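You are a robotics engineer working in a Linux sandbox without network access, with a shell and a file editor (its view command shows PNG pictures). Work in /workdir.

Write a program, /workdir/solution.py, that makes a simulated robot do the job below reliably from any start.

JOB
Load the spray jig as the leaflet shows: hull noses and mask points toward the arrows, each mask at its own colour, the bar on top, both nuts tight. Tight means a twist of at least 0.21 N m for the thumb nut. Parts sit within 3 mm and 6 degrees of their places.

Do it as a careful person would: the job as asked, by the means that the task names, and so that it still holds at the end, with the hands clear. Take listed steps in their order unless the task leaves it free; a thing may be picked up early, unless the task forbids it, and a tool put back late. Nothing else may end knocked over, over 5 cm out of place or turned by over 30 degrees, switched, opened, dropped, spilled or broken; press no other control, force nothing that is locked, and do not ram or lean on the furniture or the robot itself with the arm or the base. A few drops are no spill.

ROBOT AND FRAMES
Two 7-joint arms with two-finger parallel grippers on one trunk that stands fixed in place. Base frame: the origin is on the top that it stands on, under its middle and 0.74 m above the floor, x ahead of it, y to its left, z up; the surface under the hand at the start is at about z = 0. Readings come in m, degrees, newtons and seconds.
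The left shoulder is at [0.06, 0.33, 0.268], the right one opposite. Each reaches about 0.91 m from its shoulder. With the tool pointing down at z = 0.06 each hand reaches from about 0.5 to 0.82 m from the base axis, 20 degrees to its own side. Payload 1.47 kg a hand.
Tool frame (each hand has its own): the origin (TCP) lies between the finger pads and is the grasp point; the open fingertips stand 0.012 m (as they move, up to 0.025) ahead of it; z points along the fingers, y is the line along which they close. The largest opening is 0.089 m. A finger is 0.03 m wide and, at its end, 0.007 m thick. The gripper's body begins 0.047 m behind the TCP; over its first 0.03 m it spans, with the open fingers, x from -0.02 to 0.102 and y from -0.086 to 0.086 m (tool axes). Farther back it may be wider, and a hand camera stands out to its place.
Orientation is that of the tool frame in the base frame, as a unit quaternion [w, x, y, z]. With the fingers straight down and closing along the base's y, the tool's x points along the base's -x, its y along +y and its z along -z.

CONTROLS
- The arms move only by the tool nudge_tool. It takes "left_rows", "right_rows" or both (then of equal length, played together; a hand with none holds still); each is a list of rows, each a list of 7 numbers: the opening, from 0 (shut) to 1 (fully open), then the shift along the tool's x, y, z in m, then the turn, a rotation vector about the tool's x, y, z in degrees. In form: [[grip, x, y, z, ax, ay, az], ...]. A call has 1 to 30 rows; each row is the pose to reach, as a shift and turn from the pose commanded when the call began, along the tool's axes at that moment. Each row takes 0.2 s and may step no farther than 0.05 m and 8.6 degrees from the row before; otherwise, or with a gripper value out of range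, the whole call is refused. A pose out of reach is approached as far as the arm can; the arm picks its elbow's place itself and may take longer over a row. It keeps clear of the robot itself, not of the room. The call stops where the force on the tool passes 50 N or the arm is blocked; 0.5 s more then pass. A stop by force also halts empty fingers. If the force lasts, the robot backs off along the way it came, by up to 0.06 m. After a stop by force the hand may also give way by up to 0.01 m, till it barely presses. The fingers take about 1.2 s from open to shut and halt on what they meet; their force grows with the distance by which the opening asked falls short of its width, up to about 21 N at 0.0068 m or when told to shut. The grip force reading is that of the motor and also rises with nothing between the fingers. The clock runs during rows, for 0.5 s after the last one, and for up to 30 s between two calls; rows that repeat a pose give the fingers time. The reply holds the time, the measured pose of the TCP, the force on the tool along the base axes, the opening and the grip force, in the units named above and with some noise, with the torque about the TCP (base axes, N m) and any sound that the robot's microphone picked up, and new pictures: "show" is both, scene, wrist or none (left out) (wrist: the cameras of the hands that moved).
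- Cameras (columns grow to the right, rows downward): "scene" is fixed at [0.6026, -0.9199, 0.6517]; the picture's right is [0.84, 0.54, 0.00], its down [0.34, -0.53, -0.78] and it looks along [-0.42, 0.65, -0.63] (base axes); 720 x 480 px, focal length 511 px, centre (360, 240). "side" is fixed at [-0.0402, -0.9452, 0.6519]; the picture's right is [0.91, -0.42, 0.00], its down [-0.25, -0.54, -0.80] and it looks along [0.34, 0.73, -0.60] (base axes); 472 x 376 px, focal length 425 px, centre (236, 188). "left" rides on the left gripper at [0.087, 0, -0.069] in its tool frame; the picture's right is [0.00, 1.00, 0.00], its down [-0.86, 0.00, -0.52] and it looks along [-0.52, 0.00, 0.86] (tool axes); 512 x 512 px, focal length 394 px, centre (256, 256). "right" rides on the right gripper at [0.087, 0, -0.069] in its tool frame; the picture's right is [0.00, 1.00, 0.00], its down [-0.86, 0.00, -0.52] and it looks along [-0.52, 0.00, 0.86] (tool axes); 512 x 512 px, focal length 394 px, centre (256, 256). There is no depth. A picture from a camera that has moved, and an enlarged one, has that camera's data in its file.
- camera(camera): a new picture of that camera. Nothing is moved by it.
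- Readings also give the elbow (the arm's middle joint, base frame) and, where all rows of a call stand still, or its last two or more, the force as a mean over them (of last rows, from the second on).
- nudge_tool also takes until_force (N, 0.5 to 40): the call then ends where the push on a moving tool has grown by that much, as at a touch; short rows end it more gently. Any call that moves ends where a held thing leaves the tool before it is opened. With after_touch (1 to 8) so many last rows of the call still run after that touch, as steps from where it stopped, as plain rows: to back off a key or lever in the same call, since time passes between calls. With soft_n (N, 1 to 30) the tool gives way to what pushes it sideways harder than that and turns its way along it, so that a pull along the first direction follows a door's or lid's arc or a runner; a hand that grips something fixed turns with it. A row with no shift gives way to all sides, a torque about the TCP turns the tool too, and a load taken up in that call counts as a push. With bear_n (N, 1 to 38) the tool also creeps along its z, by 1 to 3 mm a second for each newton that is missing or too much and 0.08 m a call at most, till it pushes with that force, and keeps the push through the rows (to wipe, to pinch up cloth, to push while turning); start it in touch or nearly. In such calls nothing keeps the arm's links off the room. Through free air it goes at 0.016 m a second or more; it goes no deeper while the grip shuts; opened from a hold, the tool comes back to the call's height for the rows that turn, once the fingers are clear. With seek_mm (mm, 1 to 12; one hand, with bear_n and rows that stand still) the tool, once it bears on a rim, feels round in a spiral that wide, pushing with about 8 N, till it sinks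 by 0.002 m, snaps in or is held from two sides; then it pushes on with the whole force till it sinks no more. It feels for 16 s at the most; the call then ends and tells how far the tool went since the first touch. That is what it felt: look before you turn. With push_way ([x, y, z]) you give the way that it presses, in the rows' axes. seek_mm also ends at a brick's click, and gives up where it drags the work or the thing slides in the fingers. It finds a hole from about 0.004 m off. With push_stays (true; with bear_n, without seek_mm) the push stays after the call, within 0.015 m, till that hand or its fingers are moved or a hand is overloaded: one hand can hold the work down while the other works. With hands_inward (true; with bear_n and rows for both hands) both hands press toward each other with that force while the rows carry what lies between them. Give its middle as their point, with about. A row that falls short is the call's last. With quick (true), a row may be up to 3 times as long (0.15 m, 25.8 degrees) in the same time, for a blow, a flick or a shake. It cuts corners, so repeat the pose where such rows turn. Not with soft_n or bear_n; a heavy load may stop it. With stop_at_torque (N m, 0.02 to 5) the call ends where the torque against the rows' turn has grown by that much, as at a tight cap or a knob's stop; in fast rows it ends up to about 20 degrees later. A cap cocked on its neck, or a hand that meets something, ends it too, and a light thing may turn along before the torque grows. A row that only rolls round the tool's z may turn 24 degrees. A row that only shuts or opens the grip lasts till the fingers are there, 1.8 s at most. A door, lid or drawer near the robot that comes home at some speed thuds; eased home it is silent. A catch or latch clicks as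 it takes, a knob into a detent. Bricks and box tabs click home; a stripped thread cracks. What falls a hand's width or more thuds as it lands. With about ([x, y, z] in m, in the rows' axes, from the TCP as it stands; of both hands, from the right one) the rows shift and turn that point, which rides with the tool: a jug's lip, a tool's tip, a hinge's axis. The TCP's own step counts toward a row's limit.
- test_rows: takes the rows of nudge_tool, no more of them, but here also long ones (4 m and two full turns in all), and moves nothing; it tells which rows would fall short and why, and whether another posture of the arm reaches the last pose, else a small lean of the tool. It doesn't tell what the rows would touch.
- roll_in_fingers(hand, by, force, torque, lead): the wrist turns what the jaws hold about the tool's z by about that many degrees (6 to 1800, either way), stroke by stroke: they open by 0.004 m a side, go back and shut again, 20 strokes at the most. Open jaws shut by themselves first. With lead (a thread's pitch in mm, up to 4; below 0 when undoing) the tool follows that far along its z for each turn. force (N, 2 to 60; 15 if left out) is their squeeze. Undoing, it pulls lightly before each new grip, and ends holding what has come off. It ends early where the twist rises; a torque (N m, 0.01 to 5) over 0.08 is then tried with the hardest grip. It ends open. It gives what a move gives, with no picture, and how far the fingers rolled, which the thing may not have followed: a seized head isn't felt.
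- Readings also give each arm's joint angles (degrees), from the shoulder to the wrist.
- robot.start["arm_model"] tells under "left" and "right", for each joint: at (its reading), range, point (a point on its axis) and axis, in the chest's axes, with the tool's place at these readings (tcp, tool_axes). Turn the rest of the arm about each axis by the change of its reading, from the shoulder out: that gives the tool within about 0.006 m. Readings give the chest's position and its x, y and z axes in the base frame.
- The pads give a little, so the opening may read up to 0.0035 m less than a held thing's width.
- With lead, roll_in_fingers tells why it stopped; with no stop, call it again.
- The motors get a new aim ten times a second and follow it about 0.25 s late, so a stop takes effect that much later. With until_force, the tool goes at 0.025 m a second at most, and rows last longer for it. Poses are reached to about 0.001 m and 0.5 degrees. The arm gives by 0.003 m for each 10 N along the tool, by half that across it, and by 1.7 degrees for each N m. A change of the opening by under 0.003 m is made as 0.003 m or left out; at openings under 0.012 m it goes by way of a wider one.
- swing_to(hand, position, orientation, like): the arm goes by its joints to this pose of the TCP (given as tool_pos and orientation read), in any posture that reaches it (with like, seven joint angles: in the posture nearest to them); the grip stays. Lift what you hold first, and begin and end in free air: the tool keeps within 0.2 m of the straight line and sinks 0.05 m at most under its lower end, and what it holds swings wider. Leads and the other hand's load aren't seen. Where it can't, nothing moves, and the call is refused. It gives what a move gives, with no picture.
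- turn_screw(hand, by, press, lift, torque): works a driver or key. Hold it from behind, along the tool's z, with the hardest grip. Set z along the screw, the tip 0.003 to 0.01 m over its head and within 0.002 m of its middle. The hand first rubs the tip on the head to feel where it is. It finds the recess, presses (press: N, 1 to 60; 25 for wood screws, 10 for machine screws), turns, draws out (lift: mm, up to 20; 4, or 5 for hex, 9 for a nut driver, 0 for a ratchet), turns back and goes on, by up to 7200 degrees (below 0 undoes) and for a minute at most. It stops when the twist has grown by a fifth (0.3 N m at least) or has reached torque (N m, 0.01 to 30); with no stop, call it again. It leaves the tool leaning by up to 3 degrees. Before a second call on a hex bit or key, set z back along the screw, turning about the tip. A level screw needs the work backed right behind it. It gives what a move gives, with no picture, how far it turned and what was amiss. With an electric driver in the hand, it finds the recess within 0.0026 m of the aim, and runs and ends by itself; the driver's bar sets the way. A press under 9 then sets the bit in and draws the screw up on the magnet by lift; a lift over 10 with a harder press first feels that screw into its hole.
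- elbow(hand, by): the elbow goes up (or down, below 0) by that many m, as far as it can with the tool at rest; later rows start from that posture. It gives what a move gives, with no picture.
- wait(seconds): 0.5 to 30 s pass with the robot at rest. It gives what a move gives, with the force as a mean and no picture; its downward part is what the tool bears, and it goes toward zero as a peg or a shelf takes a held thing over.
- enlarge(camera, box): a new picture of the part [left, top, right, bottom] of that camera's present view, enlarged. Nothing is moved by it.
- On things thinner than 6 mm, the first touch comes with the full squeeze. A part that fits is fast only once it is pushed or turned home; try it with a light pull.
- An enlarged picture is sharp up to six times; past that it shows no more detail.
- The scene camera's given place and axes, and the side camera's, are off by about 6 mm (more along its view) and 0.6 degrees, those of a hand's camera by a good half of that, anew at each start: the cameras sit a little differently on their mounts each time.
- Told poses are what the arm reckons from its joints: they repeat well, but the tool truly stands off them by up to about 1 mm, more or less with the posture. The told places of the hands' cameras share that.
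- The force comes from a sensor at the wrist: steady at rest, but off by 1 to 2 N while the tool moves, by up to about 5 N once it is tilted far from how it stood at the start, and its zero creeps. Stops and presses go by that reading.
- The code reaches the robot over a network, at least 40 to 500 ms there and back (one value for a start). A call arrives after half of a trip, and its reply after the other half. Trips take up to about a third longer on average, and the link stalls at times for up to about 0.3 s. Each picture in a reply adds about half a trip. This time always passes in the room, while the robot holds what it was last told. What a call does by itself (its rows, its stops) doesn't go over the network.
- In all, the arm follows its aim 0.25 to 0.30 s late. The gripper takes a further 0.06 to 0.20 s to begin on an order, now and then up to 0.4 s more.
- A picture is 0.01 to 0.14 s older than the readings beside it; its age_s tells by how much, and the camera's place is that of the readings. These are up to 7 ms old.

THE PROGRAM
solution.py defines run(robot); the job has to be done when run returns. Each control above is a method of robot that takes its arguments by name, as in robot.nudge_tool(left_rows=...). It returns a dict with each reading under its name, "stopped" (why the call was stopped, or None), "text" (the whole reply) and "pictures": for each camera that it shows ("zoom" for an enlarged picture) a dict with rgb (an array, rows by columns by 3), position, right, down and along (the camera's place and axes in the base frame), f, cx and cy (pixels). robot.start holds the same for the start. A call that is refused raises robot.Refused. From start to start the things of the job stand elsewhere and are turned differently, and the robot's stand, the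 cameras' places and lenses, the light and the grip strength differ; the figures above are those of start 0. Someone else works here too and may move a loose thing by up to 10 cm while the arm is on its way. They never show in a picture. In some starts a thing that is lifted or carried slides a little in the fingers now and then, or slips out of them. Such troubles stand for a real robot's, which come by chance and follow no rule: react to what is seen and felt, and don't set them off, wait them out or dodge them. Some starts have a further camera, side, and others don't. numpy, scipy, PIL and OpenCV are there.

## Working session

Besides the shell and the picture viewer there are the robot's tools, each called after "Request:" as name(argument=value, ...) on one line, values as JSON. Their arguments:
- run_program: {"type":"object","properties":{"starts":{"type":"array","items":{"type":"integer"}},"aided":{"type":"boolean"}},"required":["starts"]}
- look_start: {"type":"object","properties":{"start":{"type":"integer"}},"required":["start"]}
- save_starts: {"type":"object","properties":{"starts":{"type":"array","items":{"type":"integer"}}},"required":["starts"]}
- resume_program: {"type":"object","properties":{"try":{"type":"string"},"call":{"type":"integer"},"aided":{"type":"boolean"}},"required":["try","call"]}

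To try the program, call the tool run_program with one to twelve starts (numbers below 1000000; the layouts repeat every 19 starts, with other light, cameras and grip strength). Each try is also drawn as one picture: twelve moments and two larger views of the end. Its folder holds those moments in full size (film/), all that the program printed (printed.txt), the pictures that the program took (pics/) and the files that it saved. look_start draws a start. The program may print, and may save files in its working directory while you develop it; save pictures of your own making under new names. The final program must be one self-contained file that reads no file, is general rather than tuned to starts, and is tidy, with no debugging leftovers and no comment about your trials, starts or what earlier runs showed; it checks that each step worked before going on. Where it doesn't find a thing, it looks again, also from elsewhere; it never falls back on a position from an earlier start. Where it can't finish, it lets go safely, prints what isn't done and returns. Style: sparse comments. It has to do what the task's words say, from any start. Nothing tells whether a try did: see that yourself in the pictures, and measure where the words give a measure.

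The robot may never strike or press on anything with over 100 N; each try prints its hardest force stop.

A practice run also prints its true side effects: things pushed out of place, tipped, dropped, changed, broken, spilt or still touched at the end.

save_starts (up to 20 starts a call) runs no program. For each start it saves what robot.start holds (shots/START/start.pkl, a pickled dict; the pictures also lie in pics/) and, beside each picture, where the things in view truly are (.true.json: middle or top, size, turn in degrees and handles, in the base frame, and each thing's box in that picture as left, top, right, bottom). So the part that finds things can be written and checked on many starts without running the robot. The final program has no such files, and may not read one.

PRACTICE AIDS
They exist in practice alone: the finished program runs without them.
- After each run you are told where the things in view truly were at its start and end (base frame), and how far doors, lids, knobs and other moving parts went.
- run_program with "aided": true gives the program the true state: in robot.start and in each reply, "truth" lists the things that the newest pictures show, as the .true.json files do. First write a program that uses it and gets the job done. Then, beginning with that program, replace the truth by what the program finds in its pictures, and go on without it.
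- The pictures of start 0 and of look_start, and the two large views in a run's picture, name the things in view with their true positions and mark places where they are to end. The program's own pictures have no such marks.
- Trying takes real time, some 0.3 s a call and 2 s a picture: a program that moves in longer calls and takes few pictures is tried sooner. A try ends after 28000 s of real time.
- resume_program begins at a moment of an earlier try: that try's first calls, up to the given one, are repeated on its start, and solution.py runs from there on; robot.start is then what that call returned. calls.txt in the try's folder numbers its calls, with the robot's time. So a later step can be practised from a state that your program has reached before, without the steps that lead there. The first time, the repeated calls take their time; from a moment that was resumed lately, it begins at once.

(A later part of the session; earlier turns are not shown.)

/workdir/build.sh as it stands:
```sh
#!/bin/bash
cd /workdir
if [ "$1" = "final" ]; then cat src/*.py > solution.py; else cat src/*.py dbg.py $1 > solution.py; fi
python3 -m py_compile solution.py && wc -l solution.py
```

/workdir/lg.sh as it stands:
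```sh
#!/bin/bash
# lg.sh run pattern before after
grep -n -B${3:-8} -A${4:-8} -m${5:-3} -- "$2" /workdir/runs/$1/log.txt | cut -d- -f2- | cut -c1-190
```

```bash
cd /workdir && grep -n POSTURE runs/040_*/log.txt | cut -c1-60; r=$(grep -l "#127 POSTURE" runs/040_*/log.txt); grep -n -B12 -A14 "#127 POSTURE" $r | cut -c1-200; ./lg.sh 040_start104 "didn't get down" 8 6
```

```text
runs/040_start104/log.txt:126:   #276 POSTURE left from [ -8
runs/040_start84/log.txt:4:   #31 POSTURE right from [ 47.  
runs/040_start84/log.txt:245:   #429 POSTURE right from [ 32
runs/040_start87/log.txt:111:   #213 POSTURE left from [ 11.
runs/040_start91/log.txt:57:   #127 POSTURE right from [ -1.
runs/040_start91/log.txt:58:   #129 POSTURE right from [  5.
runs/040_start92/log.txt:44:   #109 POSTURE left from [  -6.
runs/040_start94/log.txt:69:   #137 POSTURE left from [  66.
runs/040_start94/log.txt:146:   #264 POSTURE right from [ 24
45-      v030 see_held hull 0.84/12 moved [ 0.3  0.  -0.1] [-0.  -0.1  0. ] err [-0.1  1.1  0.8] [-0.  -0.3 -0.3]
46-      v030 see_jig jig 0.88/1 moved [-0.4  0.4 -0. ] [0.  0.  0.1] err [-0.2  0.4  0.3] [ 0.   0.  -0.2]
47-      v031 see_held hull 0.88/12 moved [ 0.4 -0.1 -0.3] [-0.1 -0.  -0.1] err [ 0.1 -0.2  0.9] [-0.4  0.2 -0.3]
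48-   #120 t=215 nudge_tool: stopped in row 11 (left hand): touch
49-   #120 feel -> 3.2 mm (0.0s)
50-      v032 see_jig jig 0.95/1 moved [-0.3 -0.  -0.1] [ 0.  0. -0.] err [-0.5  0.4  0.2] [ 0.   0.  -0.2]
51-      v032 check_seat hull 0.95/2 moved [-0.7 -0.2 -0.4] [ 0.  -0.2 -0.1] err [-0.6  0.2 -0. ] [ 0.  -0.2 -0.3]
52-#123 t=219 load  {'attempt': 0}
53-#123 t=219 plan white mask 
54-   #123 plan -> right 17.1 grip [ 0.   0.  39.3] yaw 90 goal 0 (0.5s)
55-#123 t=219 take white mask 
56-   #127 REFUSED swing_to was refused: it found no way there; nothing moved
57:   #127 POSTURE right from [ -1. -25.   0.  75.   0. 100.  -0.] asked [ 12. -27.   6.  96. -41.  62.  31.] got [ -1. -25.   0.  75.   0. 100.  -0.]
58-   #129 POSTURE right from [  5. -22.   5.  84. -22.  86.  26.] asked [ 17. -25.   8. 103. -58.  51.  51.] got [  35.    8.    8.   55.  114.  -73. -136.]
59-      v033 see_loose white mask 0.99/1 moved [2.9 5.1 0. ] [ 0.  -0.  -2.6] err [-0.   0.8  0. ] [ 0.  -0.   0.6]
60-   #143 feel -> 0.2 mm (0.0s)
61-      v035 see_held white mask 0.88/1 moved [-0.1 -0.3 -0.4] [0.5 0.1 0.2] err [ 0.4 -0.2 -0.3] [ 0.3 -0.1  0.8]
62-#147 t=263 convey right white mask 
63-#149 t=269 insert right white mask 
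64-      v036 see_held white mask 0.82/12 moved [-0.  -0.  -0.1] [ 0.1 -0.1 -0.1] err [-0.2 -0.3 -0.2] [-0.  -0.1  0.8]
65-      v036 see_jig jig 0.86/1 moved [ 0.7 -0.8 -0. ] [0.  0.  0.6] err [ 0.2 -0.4  0.2] [0.  0.  0.4]
66-      v037 see_held white mask 1.00/1 moved [-0.  -0.1  0.1] [-0.3  0.  -0.1] err [-0.4 -1.  -0.2] [-0.5  0.2  0.2]
67-   #159 t=282 nudge_tool: stopped in row 11 (right hand): touch
68-   #159 feel -> 3.6 mm (0.0s)
69-      v038 see_jig jig 0.88/1 moved [ 0.2  0.2 -0. ] [0.  0.  0.2] err [ 0.4 -0.1  0.1] [0.  0.  0.6]
70-      v038 check_seat white mask 1.00/2 moved [ 0.3 -0.1 -0.5] [-0.2 -0.1  0.1] err [-0.4 -0.7 -0.8] [-0.2 -0.1  0.5]
71-#162 t=286 load  {'attempt': 0}
#26 t=50 calibrate right {'attempt': 0}
#41 t=78 load  {'attempt': 0}
#41 t=78 plan hull 
   #41 plan -> right 11.0 grip [14.   0.  33.5] yaw 180 goal 1 (2.7s)
#41 t=78 take hull 
      v015 see_loose hull 0.90/3 moved [-1.8 -0.7  0.1] [-0.  -0.1  0.8] err [0.1 0.5 0.1] [-0.  -0.1  0.5]
   #49 t=104 nudge_tool: right hand out of reach, approached as far as the arm can: row 7 (row 7: the arm would meet the robot's body; short by 0.006 m and 0.0 degrees)
   #49 feel -> 14.6 mm (0.0s)
11:>>> load: the fingers didn't get down to the hull
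#50 t=105 load  {'attempt': 1}
#50 t=105 plan hull 
   #50 plan -> right 12.2 grip [14.   0.  36.5] yaw 180 goal 0 (2.2s)
#50 t=105 take hull 
      v017 see_loose hull 0.83/3 moved [-0.2  0.1 -0. ] [ 0.   0.  -0.2] err [-0.2  0.6  0.1] [-0.  -0.   0.3]
   #60 feel -> 0.1 mm (0.0s)
```

```bash
cd /workdir && ./build.sh && grep -h "left the tool" runs/0{17,18,22,24,28,40}_*/log.txt | grep -v ">>>" | sed 's/.*t=[0-9]* //' | cut -c1-70 | sort | uniq -c
```

```text
1849 solution.py
      3 nudge_tool: heard: thud | stopped in row 6 (right hand): the held thin
      2 nudge_tool: stopped in row 1 (left hand): the held thing left the tool
      1 nudge_tool: stopped in row 2 (left hand): the held thing left the tool
      1 nudge_tool: stopped in row 4 (left hand): the held thing left the tool
      2 nudge_tool: stopped in row 4 (right hand): the held thing left the too
      8 nudge_tool: stopped in row 5 (left hand): the held thing left the tool
      2 nudge_tool: stopped in row 5 (right hand): the held thing left the too
      5 nudge_tool: stopped in row 6 (left hand): the held thing left the tool
      2 nudge_tool: stopped in row 6 (right hand): the held thing left the too
      1 swing_to: heard: thud | stopped (left hand): the held thing left the t
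      2 swing_to: heard: thud | stopped (right hand): the held thing left the grep: runs/017_*/log.txt: No such file or directory
```

Request:
run_program(starts=[95,96,97,98,99,100,101,102,103,105,106,107], aided=true)

```text
start 95: the program ran to its end; ended at 913 s after 392 calls; force stops 0; side effects: none; picture: runs/042_start95/film.png
truly, at the start (base frame, m): spray jig middle [0.312, -0.12, 0.041], turned -90.0 degrees; plain sand casting middle [0.11, 0.092, 0.011], turned 95.0 degrees; green spray mask middle [0.187, -0.541, 0.015], turned -60.0 degrees; plain sand casting middle [0.364, 0.204, 0.011], turned -166.0 degrees; brown spray mask middle [0.252, -0.363, 0.015], turned -63.0 degrees; plain sand casting middle [0.17, 0.232, 0.011], turned -178.0 degrees; white spray mask middle [0.41, -0.533, 0.015], turned 1.0 degrees; clamp bar middle [0.448, -0.052, 0.006], turned -83.0 degrees; thumb nut middle [0.542, 0.167, 0.008], turned -79.0 degrees; thumb nut middle [0.389, -0.419, 0.008], turned 30.0 degrees; model engine middle [0.151, -0.81, 0.013], turned -82.0 degrees; wheel axle middle [0.036, -0.806, 0.025], turned -90.0 degrees; ballast block middle [0.151, -0.88, 0.012], turned -96.0 degrees; armoured car body middle [0.251, -0.898, 0.022], turned -90.0 degrees; spray jig leaflet middle [0.607, -0.121, 0.133], turned -86.0 degrees; wheel axle middle [0.036, -0.866, 0.025], turned -90.0 degrees
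truly, at the end (base frame, m): spray jig middle [0.312, -0.12, 0.041], turned -90.0 degrees; plain sand casting middle [0.321, -0.03, 0.025], turned -90.0 degrees; green spray mask middle [0.317, -0.03, 0.042], turned -90.0 degrees; plain sand casting middle [0.321, -0.21, 0.025], turned -90.0 degrees; brown spray mask middle [0.318, -0.121, 0.042], turned -90.0 degrees; plain sand casting middle [0.322, -0.12, 0.025], turned -90.0 degrees; white spray mask middle [0.317, -0.211, 0.042], turned -90.0 degrees; clamp bar middle [0.318, -0.12, 0.063], turned -90.0 degrees; thumb nut middle [0.317, 0.028, 0.076], turned -92.0 degrees; thumb nut middle [0.317, -0.268, 0.076], turned 15.0 degrees
load: the brown mask has been moved
The jig is loaded and both nuts are tight.

start 96: the program ran to its end; ended at 902 s after 395 calls; force stops 0; side effects: none; picture: runs/042_start96/film.png
truly, at the start (base frame, m): spray jig middle [0.312, 0.08, 0.041], turned -90.0 degrees; plain sand casting middle [0.514, 0.414, 0.011], turned 90.0 degrees; green spray mask middle [0.242, -0.318, 0.015], turned -30.0 degrees; plain sand casting middle [0.241, 0.362, 0.011], turned -49.0 degrees; brown spray mask middle [0.257, -0.179, 0.015], turned 2.0 degrees; plain sand casting middle [0.423, 0.557, 0.011], turned 86.0 degrees; white spray mask middle [0.352, -0.253, 0.015], turned 12.0 degrees; clamp bar middle [0.446, 0.08, 0.006], turned -92.0 degrees; thumb nut middle [0.379, 0.348, 0.008], turned -71.0 degrees; thumb nut middle [0.373, -0.143, 0.008], turned 57.0 degrees; spray jig leaflet middle [0.615, 0.08, 0.133], turned -90.0 degrees; green paint jar middle [0.656, -0.24, 0.036], turned -102.0 degrees; brown paint jar middle [0.668, -0.315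, 0.036], turned -88.0 degrees; white paint jar middle [0.656, -0.39, 0.036], turned -74.0 degrees
truly, at the end (base frame, m): spray jig middle [0.312, 0.08, 0.041], turned -90.0 degrees; plain sand casting middle [0.321, 0.08, 0.025], turned -90.0 degrees; green spray mask middle [0.318, 0.17, 0.042], turned -90.0 degrees; plain sand casting middle [0.321, 0.17, 0.025], turned -90.0 degrees; brown spray mask middle [0.317, 0.08, 0.042], turned -90.0 degrees; plain sand casting middle [0.322, -0.01, 0.025], turned -90.0 degrees; white spray mask middle [0.318, -0.01, 0.042], turned -90.0 degrees; clamp bar middle [0.318, 0.081, 0.063], turned -90.0 degrees; thumb nut middle [0.317, 0.228, 0.076], turned -88.0 degrees; thumb nut middle [0.317, -0.068, 0.076], turned 43.0 degrees
load: the hull has been moved
load: the hull had to be slid clear
The jig is loaded and both nuts are tight.

start 97: the program ran to its end; ended at 1124 s after 422 calls; force stops 0; side effects: none; picture: runs/042_start97/film.png
truly, at the start (base frame, m): spray jig middle [0.215, 0.16, 0.041], turned -86.0 degrees; plain sand casting middle [0.38, 0.245, 0.011], turned -175.0 degrees; green spray mask middle [0.204, -0.342, 0.015], turned 115.0 degrees; plain sand casting middle [0.377, 0.547, 0.011], turned 98.0 degrees; brown spray mask middle [0.289, -0.081, 0.015], turned -90.0 degrees; plain sand casting middle [0.249, 0.577, 0.011], turned -123.0 degrees; white spray mask middle [0.338, -0.202, 0.015], turned 86.0 degrees; clamp bar middle [0.441, 0.18, 0.006], turned -90.0 degrees; thumb nut middle [0.436, 0.392, 0.008], turned -85.0 degrees; thumb nut middle [0.504, -0.125, 0.008], turned 126.0 degrees; spray jig leaflet middle [0.588, 0.191, 0.133],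 turned -93.0 degrees; green paint jar middle [0.656, -0.14, 0.036], turned -102.0 degrees
truly, at the end (base frame, m): spray jig middle [0.215, 0.16, 0.041], turned -86.0 degrees; plain sand casting middle [0.217, 0.251, 0.025], turned -86.0 degrees; green spray mask middle [0.213, 0.252, 0.042], turned -86.0 degrees; plain sand casting middle [0.231, 0.072, 0.025], turned -86.0 degrees; brown spray mask middle [0.219, 0.162, 0.042], turned -86.0 degrees; plain sand casting middle [0.224, 0.162, 0.025], turned -86.0 degrees; white spray mask middle [0.227, 0.072, 0.042], turned -86.0 degrees; clamp bar middle [0.22, 0.16, 0.063], turned -86.0 degrees; thumb nut middle [0.231, 0.013, 0.076], turned 177.0 degrees; thumb nut middle [0.209, 0.308, 0.076], turned 118.0 degrees
load: the green mask had to be put down on the way
load: stopped in row 4 (right hand): the held thing left the tool; the commanded pose is now the measured one
The jig is loaded and both nuts are tight.

start 98: the program ran to its end; ended at 1033 s after 392 calls; force stops 0; side effects: none; picture: runs/042_start98/film.png
truly, at the start (base frame, m): spray jig middle [0.262, 0.13, 0.041], turned -90.0 degrees; plain sand casting middle [0.261, 0.406, 0.011], turned -144.0 degrees; green spray mask middle [0.406, -0.322, 0.015], turned 51.0 degrees; plain sand casting middle [0.112, 0.479, 0.011], turned 28.0 degrees; brown spray mask middle [0.196, -0.11, 0.015], turned -82.0 degrees; plain sand casting middle [0.396, 0.508, 0.011], turned -14.0 degrees; white spray mask middle [0.308, -0.2, 0.015], turned 91.0 degrees; clamp bar middle [0.391, 0.13, 0.006], turned -90.0 degrees; thumb nut middle [0.385, 0.417, 0.008], turned 173.0 degrees; thumb nut middle [0.413, -0.083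, 0.008], turned -18.0 degrees; spray jig leaflet middle [0.524, 0.189, 0.133], turned -88.0 degrees; green paint jar middle [0.606, -0.19, 0.036], turned -102.0 degrees; brown paint jar middle [0.618, -0.265, 0.036], turned -88.0 degrees; white paint jar middle [0.606, -0.34, 0.036], turned -74.0 degrees
truly, at the end (base frame, m): spray jig middle [0.262, 0.13, 0.041], turned -90.0 degrees; plain sand casting middle [0.271, 0.13, 0.025], turned -90.0 degrees; green spray mask middle [0.268, 0.22, 0.042], turned -90.0 degrees; plain sand casting middle [0.271, 0.22, 0.025], turned -90.0 degrees; brown spray mask middle [0.267, 0.13, 0.042], turned -90.0 degrees; plain sand casting middle [0.271, 0.04, 0.025], turned -90.0 degrees; white spray mask middle [0.268, 0.04, 0.042], turned -90.0 degrees; clamp bar middle [0.267, 0.13, 0.063], turned -90.0 degrees; thumb nut middle [0.267, -0.018, 0.076], turned 65.0 degrees; thumb nut middle [0.267, 0.278, 0.076], turned 129.0 degrees
load: the hull has been moved
load: stopped in row 6 (left hand): the held thing left the tool; the commanded pose is now the measured one
load: stopped (right hand): the held thing left the tool; the commanded pose is now the measured one
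The jig is loaded and both nuts are tight.

start 99: the program ran to its end; ended at 2484 s after 897 calls; force stops 0; side effects: none; picture: runs/042_start99/film.png
truly, at the start (base frame, m): spray jig middle [0.312, 0.18, 0.041], turned -90.0 degrees; plain sand casting middle [0.302, 0.429, 0.011], turned -79.0 degrees; green spray mask middle [0.175, -0.251, 0.015], turned 41.0 degrees; plain sand casting middle [0.306, 0.515, 0.011], turned -103.0 degrees; brown spray mask middle [0.192, -0.056, 0.015], turned -82.0 degrees; plain sand casting middle [0.261, 0.667, 0.011], turned 10.0 degrees; white spray mask middle [0.331, -0.154, 0.015], turned 92.0 degrees; clamp bar middle [0.44, 0.129, 0.006], turned -92.0 degrees; thumb nut middle [0.447, 0.397, 0.008], turned -105.0 degrees; thumb nut middle [0.29, -0.051, 0.008], turned -164.0 degrees; spray jig leaflet middle [0.594, 0.166, 0.133], turned -88.0 degrees; green paint jar middle [0.656, -0.14, 0.036], turned -102.0 degrees; brown paint jar middle [0.668, -0.215, 0.036], turned -88.0 degrees; white paint jar middle [0.656, -0.29, 0.036], turned -74.0 degrees
truly, at the end (base frame, m): spray jig middle [0.312, 0.18, 0.041], turned -90.0 degrees; plain sand casting middle [0.311, 0.428, 0.025], turned 161.0 degrees; green spray mask middle [0.175, -0.251, 0.015], turned 41.0 degrees; plain sand casting middle [0.322, 0.18, 0.025], turned -90.0 degrees; brown spray mask middle [0.192, -0.056, 0.015], turned -82.0 degrees; plain sand casting middle [0.322, 0.09, 0.025], turned -90.0 degrees; white spray mask middle [0.331, -0.154, 0.015], turned 92.0 degrees; clamp bar middle [0.44, 0.129, 0.006], turned -92.0 degrees; thumb nut middle [0.447, 0.397, 0.008], turned -105.0 degrees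; thumb nut middle [0.29, -0.051, 0.008], turned -164.0 degrees
load: stopped in row 6 (left hand): the held thing left the tool; the commanded pose is now the measured one
load: the fingers didn't get down to the hull
load: the fingers didn't get down to the hull
load: no way to carry the hull
load: the hull isn't in sight
load: the hull isn't where it was
load: the hull isn't in sight
load: the hull isn't in sight
load: the hull isn't where it was
load: the hull isn't in sight
load: the hull isn't in sight
load: the hull isn't in sight
load: the hull isn't in sight
load: the hull isn't where it was
load: the hull isn't in sight
load: the hull isn't in sight
load: the hull isn't in sight
load: the hull isn't where it was
load: the hull isn't in sight
load: the hull isn't where it was
Giving up: load failed 16 times
Not done: bar not in place, green mask not in place, brown mask not in place, white mask not in place, hull not in place, nut not in place, nut not in place

start 100: the program ran to its end; ended at 1050 s after 394 calls; force stops 0; side effects: none; picture: runs/042_start100/film.png
truly, at the start (base frame, m): spray jig middle [0.312, -0.12, 0.041], turned -90.0 degrees; plain sand casting middle [0.116, 0.043, 0.011], turned -76.0 degrees; green spray mask middle [0.145, -0.546, 0.015], turned -64.0 degrees; plain sand casting middle [0.278, 0.237, 0.011], turned -61.0 degrees; brown spray mask middle [0.294, -0.357, 0.015], turned -86.0 degrees; plain sand casting middle [0.422, 0.313, 0.011], turned 167.0 degrees; white spray mask middle [0.295, -0.482, 0.015], turned 128.0 degrees; clamp bar middle [0.452, -0.16, 0.006], turned -91.0 degrees; thumb nut middle [0.489, 0.134, 0.008], turned -150.0 degrees; thumb nut middle [0.45, -0.395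, 0.008], turned -24.0 degrees; spray jig leaflet middle [0.6, -0.145, 0.133], turned -95.0 degrees; green paint jar middle [0.656, -0.44, 0.036], turned -102.0 degrees; brown paint jar middle [0.668, -0.515, 0.036], turned -88.0 degrees; white paint jar middle [0.656, -0.59, 0.036], turned -74.0 degrees
truly, at the end (base frame, m): spray jig middle [0.312, -0.12, 0.041], turned -90.0 degrees; plain sand casting middle [0.321, -0.031, 0.025], turned -90.0 degrees; green spray mask middle [0.318, -0.031, 0.042], turned -90.0 degrees; plain sand casting middle [0.322, -0.12, 0.025], turned -90.0 degrees; brown spray mask middle [0.317, -0.12, 0.042], turned -90.0 degrees; plain sand casting middle [0.321, -0.21, 0.025], turned -90.0 degrees; white spray mask middle [0.317, -0.21, 0.042], turned -90.0 degrees; clamp bar middle [0.317, -0.12, 0.063], turned -90.0 degrees; thumb nut middle [0.317, 0.028, 0.076], turned -165.0 degrees; thumb nut middle [0.316, -0.268, 0.076], turned -37.0 degrees
load: no way to carry the hull
The jig is loaded and both nuts are tight.

start 101: the program ran to its end; ended at 1094 s after 381 calls; force stops 0; side effects: none; picture: runs/042_start101/film.png
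truly, at the start (base frame, m): spray jig middle [0.312, 0.18, 0.041], turned -90.0 degrees; plain sand casting middle [0.174, 0.469, 0.011], turned 87.0 degrees; green spray mask middle [0.38, -0.284, 0.015], turned 174.0 degrees; plain sand casting middle [0.402, 0.544, 0.011], turned -142.0 degrees; brown spray mask middle [0.177, -0.068, 0.015], turned -140.0 degrees; plain sand casting middle [0.574, 0.436, 0.011], turned 124.0 degrees; white spray mask middle [0.326, -0.152, 0.015], turned 116.0 degrees; clamp bar middle [0.446, 0.148, 0.006], turned -95.0 degrees; thumb nut middle [0.392, 0.437, 0.008], turned 179.0 degrees; thumb nut middle [0.362, -0.056, 0.008], turned -22.0 degrees; spray jig leaflet middle [0.616, 0.142, 0.133], turned -89.0 degrees; green paint jar middle [0.656, -0.14, 0.036], turned -102.0 degrees
truly, at the end (base frame, m): spray jig middle [0.312, 0.18, 0.041], turned -90.0 degrees; plain sand casting middle [0.321, 0.179, 0.025], turned -90.0 degrees; green spray mask middle [0.318, 0.271, 0.042], turned -90.0 degrees; plain sand casting middle [0.322, 0.089, 0.025], turned -90.0 degrees; brown spray mask middle [0.317, 0.179, 0.042], turned -90.0 degrees; plain sand casting middle [0.322, 0.27, 0.025], turned -90.0 degrees; white spray mask middle [0.317, 0.089, 0.042], turned -90.0 degrees; clamp bar middle [0.317, 0.181, 0.063], turned -90.0 degrees; thumb nut middle [0.317, 0.032, 0.076], turned 76.0 degrees; thumb nut middle [0.317, 0.328, 0.076], turned 47.0 degrees
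The jig is loaded and both nuts are tight.

start 102: the program ran to its end; ended at 932 s after 369 calls; force stops 0; side effects: none; picture: runs/042_start102/film.png
truly, at the start (base frame, m): spray jig middle [0.312, 0.18, 0.041], turned -90.0 degrees; plain sand casting middle [0.294, 0.403, 0.011], turned -100.0 degrees; green spray mask middle [0.168, -0.206, 0.015], turned -59.0 degrees; plain sand casting middle [0.234, 0.516, 0.011], turned -153.0 degrees; brown spray mask middle [0.354, -0.053, 0.015], turned -98.0 degrees; plain sand casting middle [0.28, 0.644, 0.011], turned 71.0 degrees; white spray mask middle [0.178, -0.07, 0.015], turned 122.0 degrees; clamp bar middle [0.425, 0.173, 0.006], turned -90.0 degrees; thumb nut middle [0.402, 0.438, 0.008], turned 27.0 degrees; thumb nut middle [0.502, -0.104, 0.008], turned -64.0 degrees; spray jig leaflet middle [0.581, 0.198, 0.133], turned -95.0 degrees; green paint jar middle [0.656, -0.14, 0.036], turned -102.0 degrees; brown paint jar middle [0.668, -0.215, 0.036], turned -88.0 degrees
truly, at the end (base frame, m): spray jig middle [0.311, 0.18, 0.041], turned -90.0 degrees; plain sand casting middle [0.32, 0.27, 0.025], turned -91.0 degrees; green spray mask middle [0.317, 0.27, 0.042], turned -90.0 degrees; plain sand casting middle [0.32, 0.18, 0.025], turned -90.0 degrees; brown spray mask middle [0.316, 0.181, 0.042], turned -90.0 degrees; plain sand casting middle [0.321, 0.09, 0.025], turned -90.0 degrees; white spray mask middle [0.317, 0.089, 0.042], turned -90.0 degrees; clamp bar middle [0.317, 0.18, 0.063], turned -90.0 degrees; thumb nut middle [0.316, 0.032, 0.076], turned -82.0 degrees; thumb nut middle [0.316, 0.328, 0.076], turned -78.0 degrees
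load: the hull has been moved
The jig is loaded and both nuts are tight.

start 103: the program ran to its end; ended at 940 s after 398 calls; force stops 0; side effects: none; picture: runs/042_start103/film.png
truly, at the start (base frame, m): spray jig middle [0.262, 0.03, 0.041], turned -90.0 degrees; plain sand casting middle [0.427, 0.451, 0.011], turned 103.0 degrees; green spray mask middle [0.276, -0.38, 0.015], turned -82.0 degrees; plain sand casting middle [0.281, 0.28, 0.011], turned -92.0 degrees; brown spray mask middle [0.281, -0.192, 0.015], turned -78.0 degrees; plain sand casting middle [0.22, 0.528, 0.011], turned 114.0 degrees; white spray mask middle [0.266, -0.288, 0.015], turned 89.0 degrees; clamp bar middle [0.378, 0.06, 0.006], turned -88.0 degrees; thumb nut middle [0.383, 0.261, 0.008], turned -106.0 degrees; thumb nut middle [0.398, -0.161, 0.008], turned 12.0 degrees; spray jig leaflet middle [0.565, 0.03, 0.133], turned -90.0 degrees; white paint jar middle [0.606, -0.44, 0.036], turned -74.0 degrees; brown paint jar middle [0.618, -0.365, 0.036], turned -88.0 degrees; green paint jar middle [0.606, -0.29, 0.036], turned -102.0 degrees
truly, at the end (base frame, m): spray jig middle [0.262, 0.03, 0.041], turned -90.0 degrees; plain sand casting middle [0.272, -0.06, 0.025], turned -90.0 degrees; green spray mask middle [0.267, 0.121, 0.042], turned -90.0 degrees; plain sand casting middle [0.271, 0.03, 0.025], turned -90.0 degrees; brown spray mask middle [0.267, 0.03, 0.042], turned -90.0 degrees; plain sand casting middle [0.271, 0.121, 0.025], turned -90.0 degrees; white spray mask middle [0.267, -0.06, 0.042], turned -90.0 degrees; clamp bar middle [0.267, 0.031, 0.063], turned -90.0 degrees; thumb nut middle [0.267, 0.178,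 0.076], turned -119.0 degrees; thumb nut middle [0.267, -0.118, 0.076], turned -2.0 degrees
load: the hull has been moved
The jig is loaded and both nuts are tight.

start 105: the program ran to its end; ended at 806 s after 394 calls; force stops 0; side effects: none; picture: runs/042_start105/film.png
truly, at the start (base frame, m): spray jig middle [0.312, 0.03, 0.041], turned -90.0 degrees; plain sand casting middle [0.352, 0.24, 0.011], turned 95.0 degrees; green spray mask middle [0.456, -0.343, 0.015], turned 129.0 degrees; plain sand casting middle [0.316, 0.338, 0.011], turned -139.0 degrees; brown spray mask middle [0.25, -0.197, 0.015], turned -102.0 degrees; plain sand casting middle [0.529, 0.376, 0.011], turned 111.0 degrees; white spray mask middle [0.299, -0.323, 0.015], turned 112.0 degrees; clamp bar middle [0.433, -0.033, 0.006], turned -94.0 degrees; thumb nut middle [0.465, 0.203, 0.008], turned 53.0 degrees; thumb nut middle [0.509, -0.229, 0.008], turned 105.0 degrees; spray jig leaflet middle [0.615, 0.03, 0.133], turned -90.0 degrees; green paint jar middle [0.656, -0.29, 0.036], turned -102.0 degrees; brown paint jar middle [0.668, -0.365, 0.036], turned -88.0 degrees
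truly, at the end (base frame, m): spray jig middle [0.31, 0.037, 0.041], turned -89.0 degrees; plain sand casting middle [0.316, 0.128, 0.025], turned -89.0 degrees; green spray mask middle [0.312, 0.128, 0.042], turned -89.0 degrees; plain sand casting middle [0.318, 0.037, 0.025], turned -89.0 degrees; brown spray mask middle [0.314, 0.037, 0.042], turned -89.0 degrees; plain sand casting middle [0.321, -0.053, 0.025], turned -89.0 degrees; white spray mask middle [0.316, -0.053, 0.042], turned -89.0 degrees; clamp bar middle [0.315, 0.038, 0.063], turned -89.0 degrees; thumb nut middle [0.312, 0.185, 0.084], turned 44.0 degrees; thumb nut middle [0.317, -0.111, 0.076], turned 92.0 degrees
load: the green mask has been moved
load: the nut doesn't sit right
load: stopped in row 6 (right hand): the held thing left the tool; the commanded pose is now the measured one
load: there is no room for a hand at the nut
load: there is no room for a hand at the nut
load: there is no room for a hand at the nut
load: there is no room for a hand at the nut
load: there is no room for a hand at the nut
load: there is no room for a hand at the nut
load: there is no room for a hand at the nut
load: there is no room for a hand at the nut
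load: there is no room for a hand at the nut
load: there is no room for a hand at the nut
load: there is no room for a hand at the nut
load: there is no room for a hand at the nut
load: there is no room for a hand at the nut
load: there is no room for a hand at the nut
load: there is no room for a hand at the nut
load: there is no room for a hand at the nut
Giving up: load failed 16 times
Not done: nut not in place

start 106: the program ran to its end; ended at 937 s after 394 calls; force stops 0; side effects: none; picture: runs/042_start106/film.png
truly, at the start (base frame, m): spray jig middle [0.284, 0.174, 0.041], turned -94.0 degrees; plain sand casting middle [0.46, 0.542, 0.011], turned -121.0 degrees; green spray mask middle [0.309, -0.285, 0.015], turned -132.0 degrees; plain sand casting middle [0.312, 0.435, 0.011], turned -121.0 degrees; brown spray mask middle [0.286, -0.056, 0.015], turned -80.0 degrees; plain sand casting middle [0.172, 0.441, 0.011], turned -53.0 degrees; white spray mask middle [0.352, -0.156, 0.015], turned 71.0 degrees; clamp bar middle [0.487, 0.159, 0.006], turned -90.0 degrees; thumb nut middle [0.435, 0.441, 0.008], turned -55.0 degrees; thumb nut middle [0.424, -0.031, 0.008], turned -123.0 degrees; green paint jar middle [0.656, -0.14, 0.036], turned -102.0 degrees; brown paint jar middle [0.668, -0.215, 0.036], turned -88.0 degrees; spray jig leaflet middle [0.622, 0.187, 0.133], turned -90.0 degrees; white paint jar middle [0.656, -0.29, 0.036], turned -74.0 degrees
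truly, at the end (base frame, m): spray jig middle [0.284, 0.174, 0.041], turned -94.0 degrees; plain sand casting middle [0.287, 0.083, 0.025], turned -94.0 degrees; green spray mask middle [0.296, 0.263, 0.042], turned -94.0 degrees; plain sand casting middle [0.292, 0.173, 0.025], turned -94.0 degrees; brown spray mask middle [0.288, 0.173, 0.042], turned -94.0 degrees; plain sand casting middle [0.299, 0.263, 0.025], turned -94.0 degrees; white spray mask middle [0.283, 0.084, 0.042], turned -94.0 degrees; clamp bar middle [0.289, 0.174, 0.063], turned -94.0 degrees; thumb nut middle [0.279, 0.026, 0.076], turned -164.0 degrees; thumb nut middle [0.298, 0.321, 0.076], turned -142.0 degrees
load: the hull isn't where it was
The jig is loaded and both nuts are tight.

start 107: the program ran to its end; ended at 1061 s after 484 calls; force stops 0; side effects: none; picture: runs/042_start107/film.png
truly, at the start (base frame, m): spray jig middle [0.312, 0.18, 0.041], turned -90.0 degrees; plain sand casting middle [0.219, 0.428, 0.011], turned -11.0 degrees; green spray mask middle [0.459, -0.307, 0.015], turned 130.0 degrees; plain sand casting middle [0.483, 0.531, 0.011], turned -51.0 degrees; brown spray mask middle [0.255, -0.051, 0.015], turned 87.0 degrees; plain sand casting middle [0.336, 0.555, 0.011], turned -90.0 degrees; white spray mask middle [0.365, -0.169, 0.015], turned 91.0 degrees; clamp bar middle [0.441, 0.18, 0.006], turned -90.0 degrees; thumb nut middle [0.337, 0.441, 0.008], turned -161.0 degrees; thumb nut middle [0.575, -0.059, 0.008], turned -115.0 degrees; spray jig leaflet middle [0.591, 0.211, 0.133], turned -83.0 degrees; green paint jar middle [0.656, -0.14, 0.036], turned -102.0 degrees; brown paint jar middle [0.668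, -0.215, 0.036], turned -88.0 degrees; white paint jar middle [0.656, -0.29, 0.036], turned -74.0 degrees
truly, at the end (base frame, m): spray jig middle [0.312, 0.18, 0.041], turned -90.0 degrees; plain sand casting middle [0.321, 0.271, 0.025], turned -90.0 degrees; green spray mask middle [0.317, 0.271, 0.042], turned -90.0 degrees; plain sand casting middle [0.32, 0.09, 0.025], turned -90.0 degrees; brown spray mask middle [0.317, 0.18, 0.042], turned -90.0 degrees; plain sand casting middle [0.321, 0.18, 0.025], turned -90.0 degrees; white spray mask middle [0.316, 0.09, 0.042], turned -90.0 degrees; clamp bar middle [0.317, 0.18, 0.063], turned -90.0 degrees; thumb nut middle [0.317, 0.032, 0.076], turned 8.0 degrees; thumb nut middle [0.317, 0.328, 0.076], turned -123.0 degrees
load: stopped in row 6 (left hand): the held thing left the tool; the commanded pose is now the measured one
load: the white mask isn't where it was
load: stopped in row 6 (left hand): the held thing left the tool; the commanded pose is now the measured one
load: the nut lay upside down
The jig is loaded and both nuts are tight.
```

```bash
cd /workdir; ./lg.sh 042_start105 "doesn't sit right" 22 26 1; echo ------; ./lg.sh 042_start99 "left the tool" 8 50 1
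```

```text
   #234 t=366 nudge_tool: stopped in row 17 (right hand): touch
   #234 feel -> 2.8 mm (0.0s)
      v058 see_jig jig 0.82/1 moved [ 0.1 -0.   0.2] [ 0.  0. -0.] err [ 0.  -0.3  0.1] [0.  0.  0.2]
      v058 check_seat bar 0.91/2 moved [-0.4 -0.4 -0.4] [ 0.  -0.3 -0. ] err [ 1.2 -0.6 -1.1] [  -0.5   -0.  -179.8]
#237 t=369 load  {'attempt': 0}
#237 t=369 plan nut 
   #237 plan -> right 3.8 grip [ 0.   0.  27.1] yaw 120 goal 2 (3.0s)
#237 t=369 take nut 
      v059 see_loose nut 1.00/1 moved [-0.2  0.3  0. ] [0. 0. 0.] err [0.1 0.5 0. ] [ 0.  0. 37.]
   #244 feel -> 0.2 mm (0.0s)
      v061 see_held nut 0.98/1 moved [ 0.1 -0.   0.1] [ 0.4  0.2 -0. ] err [-0.3 -0.  -0.5] [ 0.3  0.4 36.2]
#249 t=389 convey right nut 
#250 t=391 insert right nut 
      v062 see_held nut 0.93/1 moved [ 0. -0.  0.] [-0. -0.  0.] err [ 0.1  0.4 -0. ] [ 0.1 -0.2 36.2]
      v062 see_jig jig 0.81/1 moved [-0.4  0.1 -0.1] [ 0.   0.  -0.1] err [-0.4 -0.2 -0.1] [0.  0.  0.2]
      v062 see_stud jig 1.00/1 moved [ 0.3 -0.6 -0. ] [0. 0. 0.] err [-0.1 -0.8 -0.1] [0.  0.  0.2]
      v063 see_held nut 0.98/1 moved [ 0. -0. -0.] [-0. -0.  0.] err [0.4 0.1 0. ] [-0.2  0.2 36.2]
   #260 t=403 nudge_tool: stopped in row 8 (right hand): touch
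   #260 feel -> 8.4 mm (0.0s)
   #261 t=420 nudge_tool: the right tool went since the first touch: [-0.0042, -0.0011, -0.0017]
   #261 seek -> 6.6 mm (0.0s)
      v064 check_seat nut 0.96/1 moved [-3.7 -2.1 -0.4] [ 0.4 -0.2 -0. ] err [ 0.1 -0.3 -0.5] [ 0.4 -0.  42.2]
145:>>> load: the nut doesn't sit right
#264 t=424 load  {'attempt': 1}
#264 t=424 plan nut 
   #264 plan -> right 1.2 grip [ 0.   0.  27.1] yaw 60 goal 2 (0.5s)
#264 t=424 take nut 
      v065 see_loose nut 0.93/1 moved [0.1 0.4 0.5] [-0.2 -0.1 -0. ] err [-0.   0.1  0. ] [ 0.3 -0.2 42.2]
   #270 feel -> -0.0 mm (0.0s)
   #273 t=438 nudge_tool: stopped in row 6 (right hand): the held thing left the tool; the commanded pose is now the measured one
>>> load: stopped in row 6 (right hand): the held thing left the tool; the commanded pose is now the measured one
#273 t=438 put_down right nut 
#273 t=438 load  {'attempt': 2}
#273 t=438 find  
#283 t=453 plan nut 
#283 t=453 relay nut 
#283 t=453 plan nut 
#283 t=453 plan nut 
   #283 plan -> right 3.4 grip [ 0.   0.  27.1] yaw -120 goal 6 (1.0s)
#283 t=453 take nut 
      v071 see_loose nut 0.92/1 moved [-0.6 -0.7  0. ] [-0.  0.  0.] err [-0.4  0.9  0. ] [ -0.   0. -15.]
   #291 feel -> 0.4 mm (0.0s)
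      v073 see_held nut 0.98/1 moved [-0.   0.1  0.3] [-0.3  0.2  0. ] err [-0.5  0.6  0.3] [ -0.2   0.2 -14.8]
#295 t=474 convey right nut 
#296 t=477 insert right nut 
      v074 see_held nut 0.98/1 moved [-0.1  0.  -0. ] [-0.2  0.2  0. ] err [-0.6 -0.1 -0.4] [  0.2   0.6 -14.7]
      v074 see_jig jig 0.83/8 moved [ 2.8 -6.7 -0.2] [0. 0. 1.] err [ 0.7 -0.5 -0.2] [0.  0.  0.1]
      v074 see_stud jig 0.75/15 moved [-0.2  0.1 -0. ] [0. 0. 0.] err [ 0.5 -0.4 -0.2] [0.  0.  0.1]
      v075 see_held nut 1.00/1 moved [ 0.1  0.  -0.1] [-0.1  0.1 -0. ] err [ 0.   0.1 -0.5] [  0.1   0.2 -15.2]
------
#24 t=52 calibrate right {'attempt': 0}
#39 t=83 load  {'attempt': 0}
#39 t=83 plan hull 
   #39 plan -> left 3.5 grip [-14.    0.   31.8] yaw 180 goal 1 (0.4s)
#39 t=83 take hull 
   #40 POSTURE right from [  51.   22.   14.   94.   -6.   64. -114.] asked [ 25.  -1.   7.  85.  -3.  82. -57.] got [ 35.  -1.  -3.  85.  -3.  82. -57.]
      v015 see_loose hull 0.97/1 moved [1.1 0.9 0. ] [ 0.  -0.  -1.8] err [-1.1 -0.4  0. ] [ 0.  -0.  -0.1]
   #48 feel -> -0.0 mm (0.0s)
11:   #51 t=119 nudge_tool: stopped in row 6 (left hand): the held thing left the tool; the commanded pose is now the measured one
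>>> load: stopped in row 6 (left hand): the held thing left the tool; the commanded pose is now the measured one
#51 t=119 put_down left hull 
#51 t=119 load  {'attempt': 1}
#51 t=119 find  
#90 t=225 plan hull 
   #90 plan -> left 3.6 grip [-14.    0.   31.8] yaw 180 goal 1 (0.3s)
#90 t=225 take hull 
      v031 see_loose hull 0.79/3 moved [2.4 0.7 0. ] [ 0.  0. -6.] err [-1.3 -1.1  0. ] [ 0.   0.  -0.8]
   #100 t=247 nudge_tool: stopped in row 3 (left hand): touch
   #100 feel -> 38.9 mm (0.0s)
>>> load: the fingers didn't get down to the hull
#101 t=248 load  {'attempt': 2}
#101 t=248 find  
#140 t=366 plan hull 
   #140 plan -> left 6.0 grip [-14.    0.   31.8] yaw 0 goal 1 (1.3s)
#140 t=366 take hull 
      v047 see_loose hull 0.83/19 moved [3.2 0.8 0. ] [ 0.  0. -6.] err [-0.5 -0.9  0. ] [ 0.   0.  -0.8]
   #153 t=395 nudge_tool: stopped in row 2 (left hand): touch
   #153 feel -> 39.0 mm (0.0s)
>>> load: the fingers didn't get down to the hull
#154 t=396 load  {'attempt': 3}
#154 t=396 find  
#194 t=511 plan hull 
   #194 plan -> left 7.2 grip [ 0.   0.  31.8] yaw 180 goal 1 (1.7s)
#194 t=511 take hull 
      v063 see_loose hull 0.84/3 moved [2.7 0.8 0. ] [ 0.  -0.  -5.7] err [-1. -1.  0.] [ 0.  -0.  -0.5]
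   #206 feel -> -0.4 mm (0.0s)
      v065 see_held hull 0.82/12 moved [-0.2  0.1  0.1] [ 0.1 -0.1 -0.1] err [-0.6 -0.7 -0.4] [ 0.1 -0.2 -0.6]
#210 t=544 convey left hull 
#211 t=547 insert left hull 
      v066 see_held hull 0.86/12 moved [-0.1 -0.   0.1] [-0.   0.1 -0. ] err [-1.5  0.6  0. ] [-0.2  0.2  0.1]
      v066 see_jig jig 0.79/1 moved [-2.3  0.8  0. ] [0. 0. 0.] err [-1.3  0.6  0. ] [ 0.   0.  -0.2]
      v067 see_held hull 0.82/12 moved [ 0.1  0.  -0.1] [ 0.  -0.1 -0. ] err [-1.3  0.9  0.2] [-0.2  0.1  0.1]
   #221 t=563 nudge_tool: stopped in row 10 (left hand): touch
   #221 feel -> 4.0 mm (0.0s)
      v068 see_jig jig 0.79/1 moved [ 0.3  0.  -0.1] [0. 0. 0.] err [-1.   0.7 -0.1] [ 0.   0.  -0.2]
      v068 check_seat hull 0.96/2 moved [-0.3  0.  -0.4] [ 0.  -0.4 -0.1] err [-0.6  0.6 -0.4] [ 0.  -0.4 -0.3]
#224 t=568 load  {'attempt': 0}
#224 t=568 find  
#263 t=675 plan hull 
   #263 plan -> left 6.2 grip [-14.    0.   31.8] yaw 0 goal 1 (0.9s)
#263 t=675 take hull 
      v083 see_loose hull 0.83/19 moved [ 2.1 -1.7  2.2] [0.3 2.4 3.5] err [-0.5  1.   2.2] [0.4 2.4 0.6]
   #275 feel -> -0.6 mm (0.0s)
      v085 see_held hull 0.94/3 moved [ 1.2 -0.1 -2.5] [-0.1 -3.5 -0. ] err [ 0.2  0.2 -0.1] [ 0.3 -0.9 -0. ]
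#279 t=709 convey left hull 
>>> load: no way to carry the hull
#279 t=709 put_down left hull 
   #281 t=716 nudge_tool: stopped in row 19 (left hand): touch
   #281 feel -> 5.2 mm (0.0s)
```

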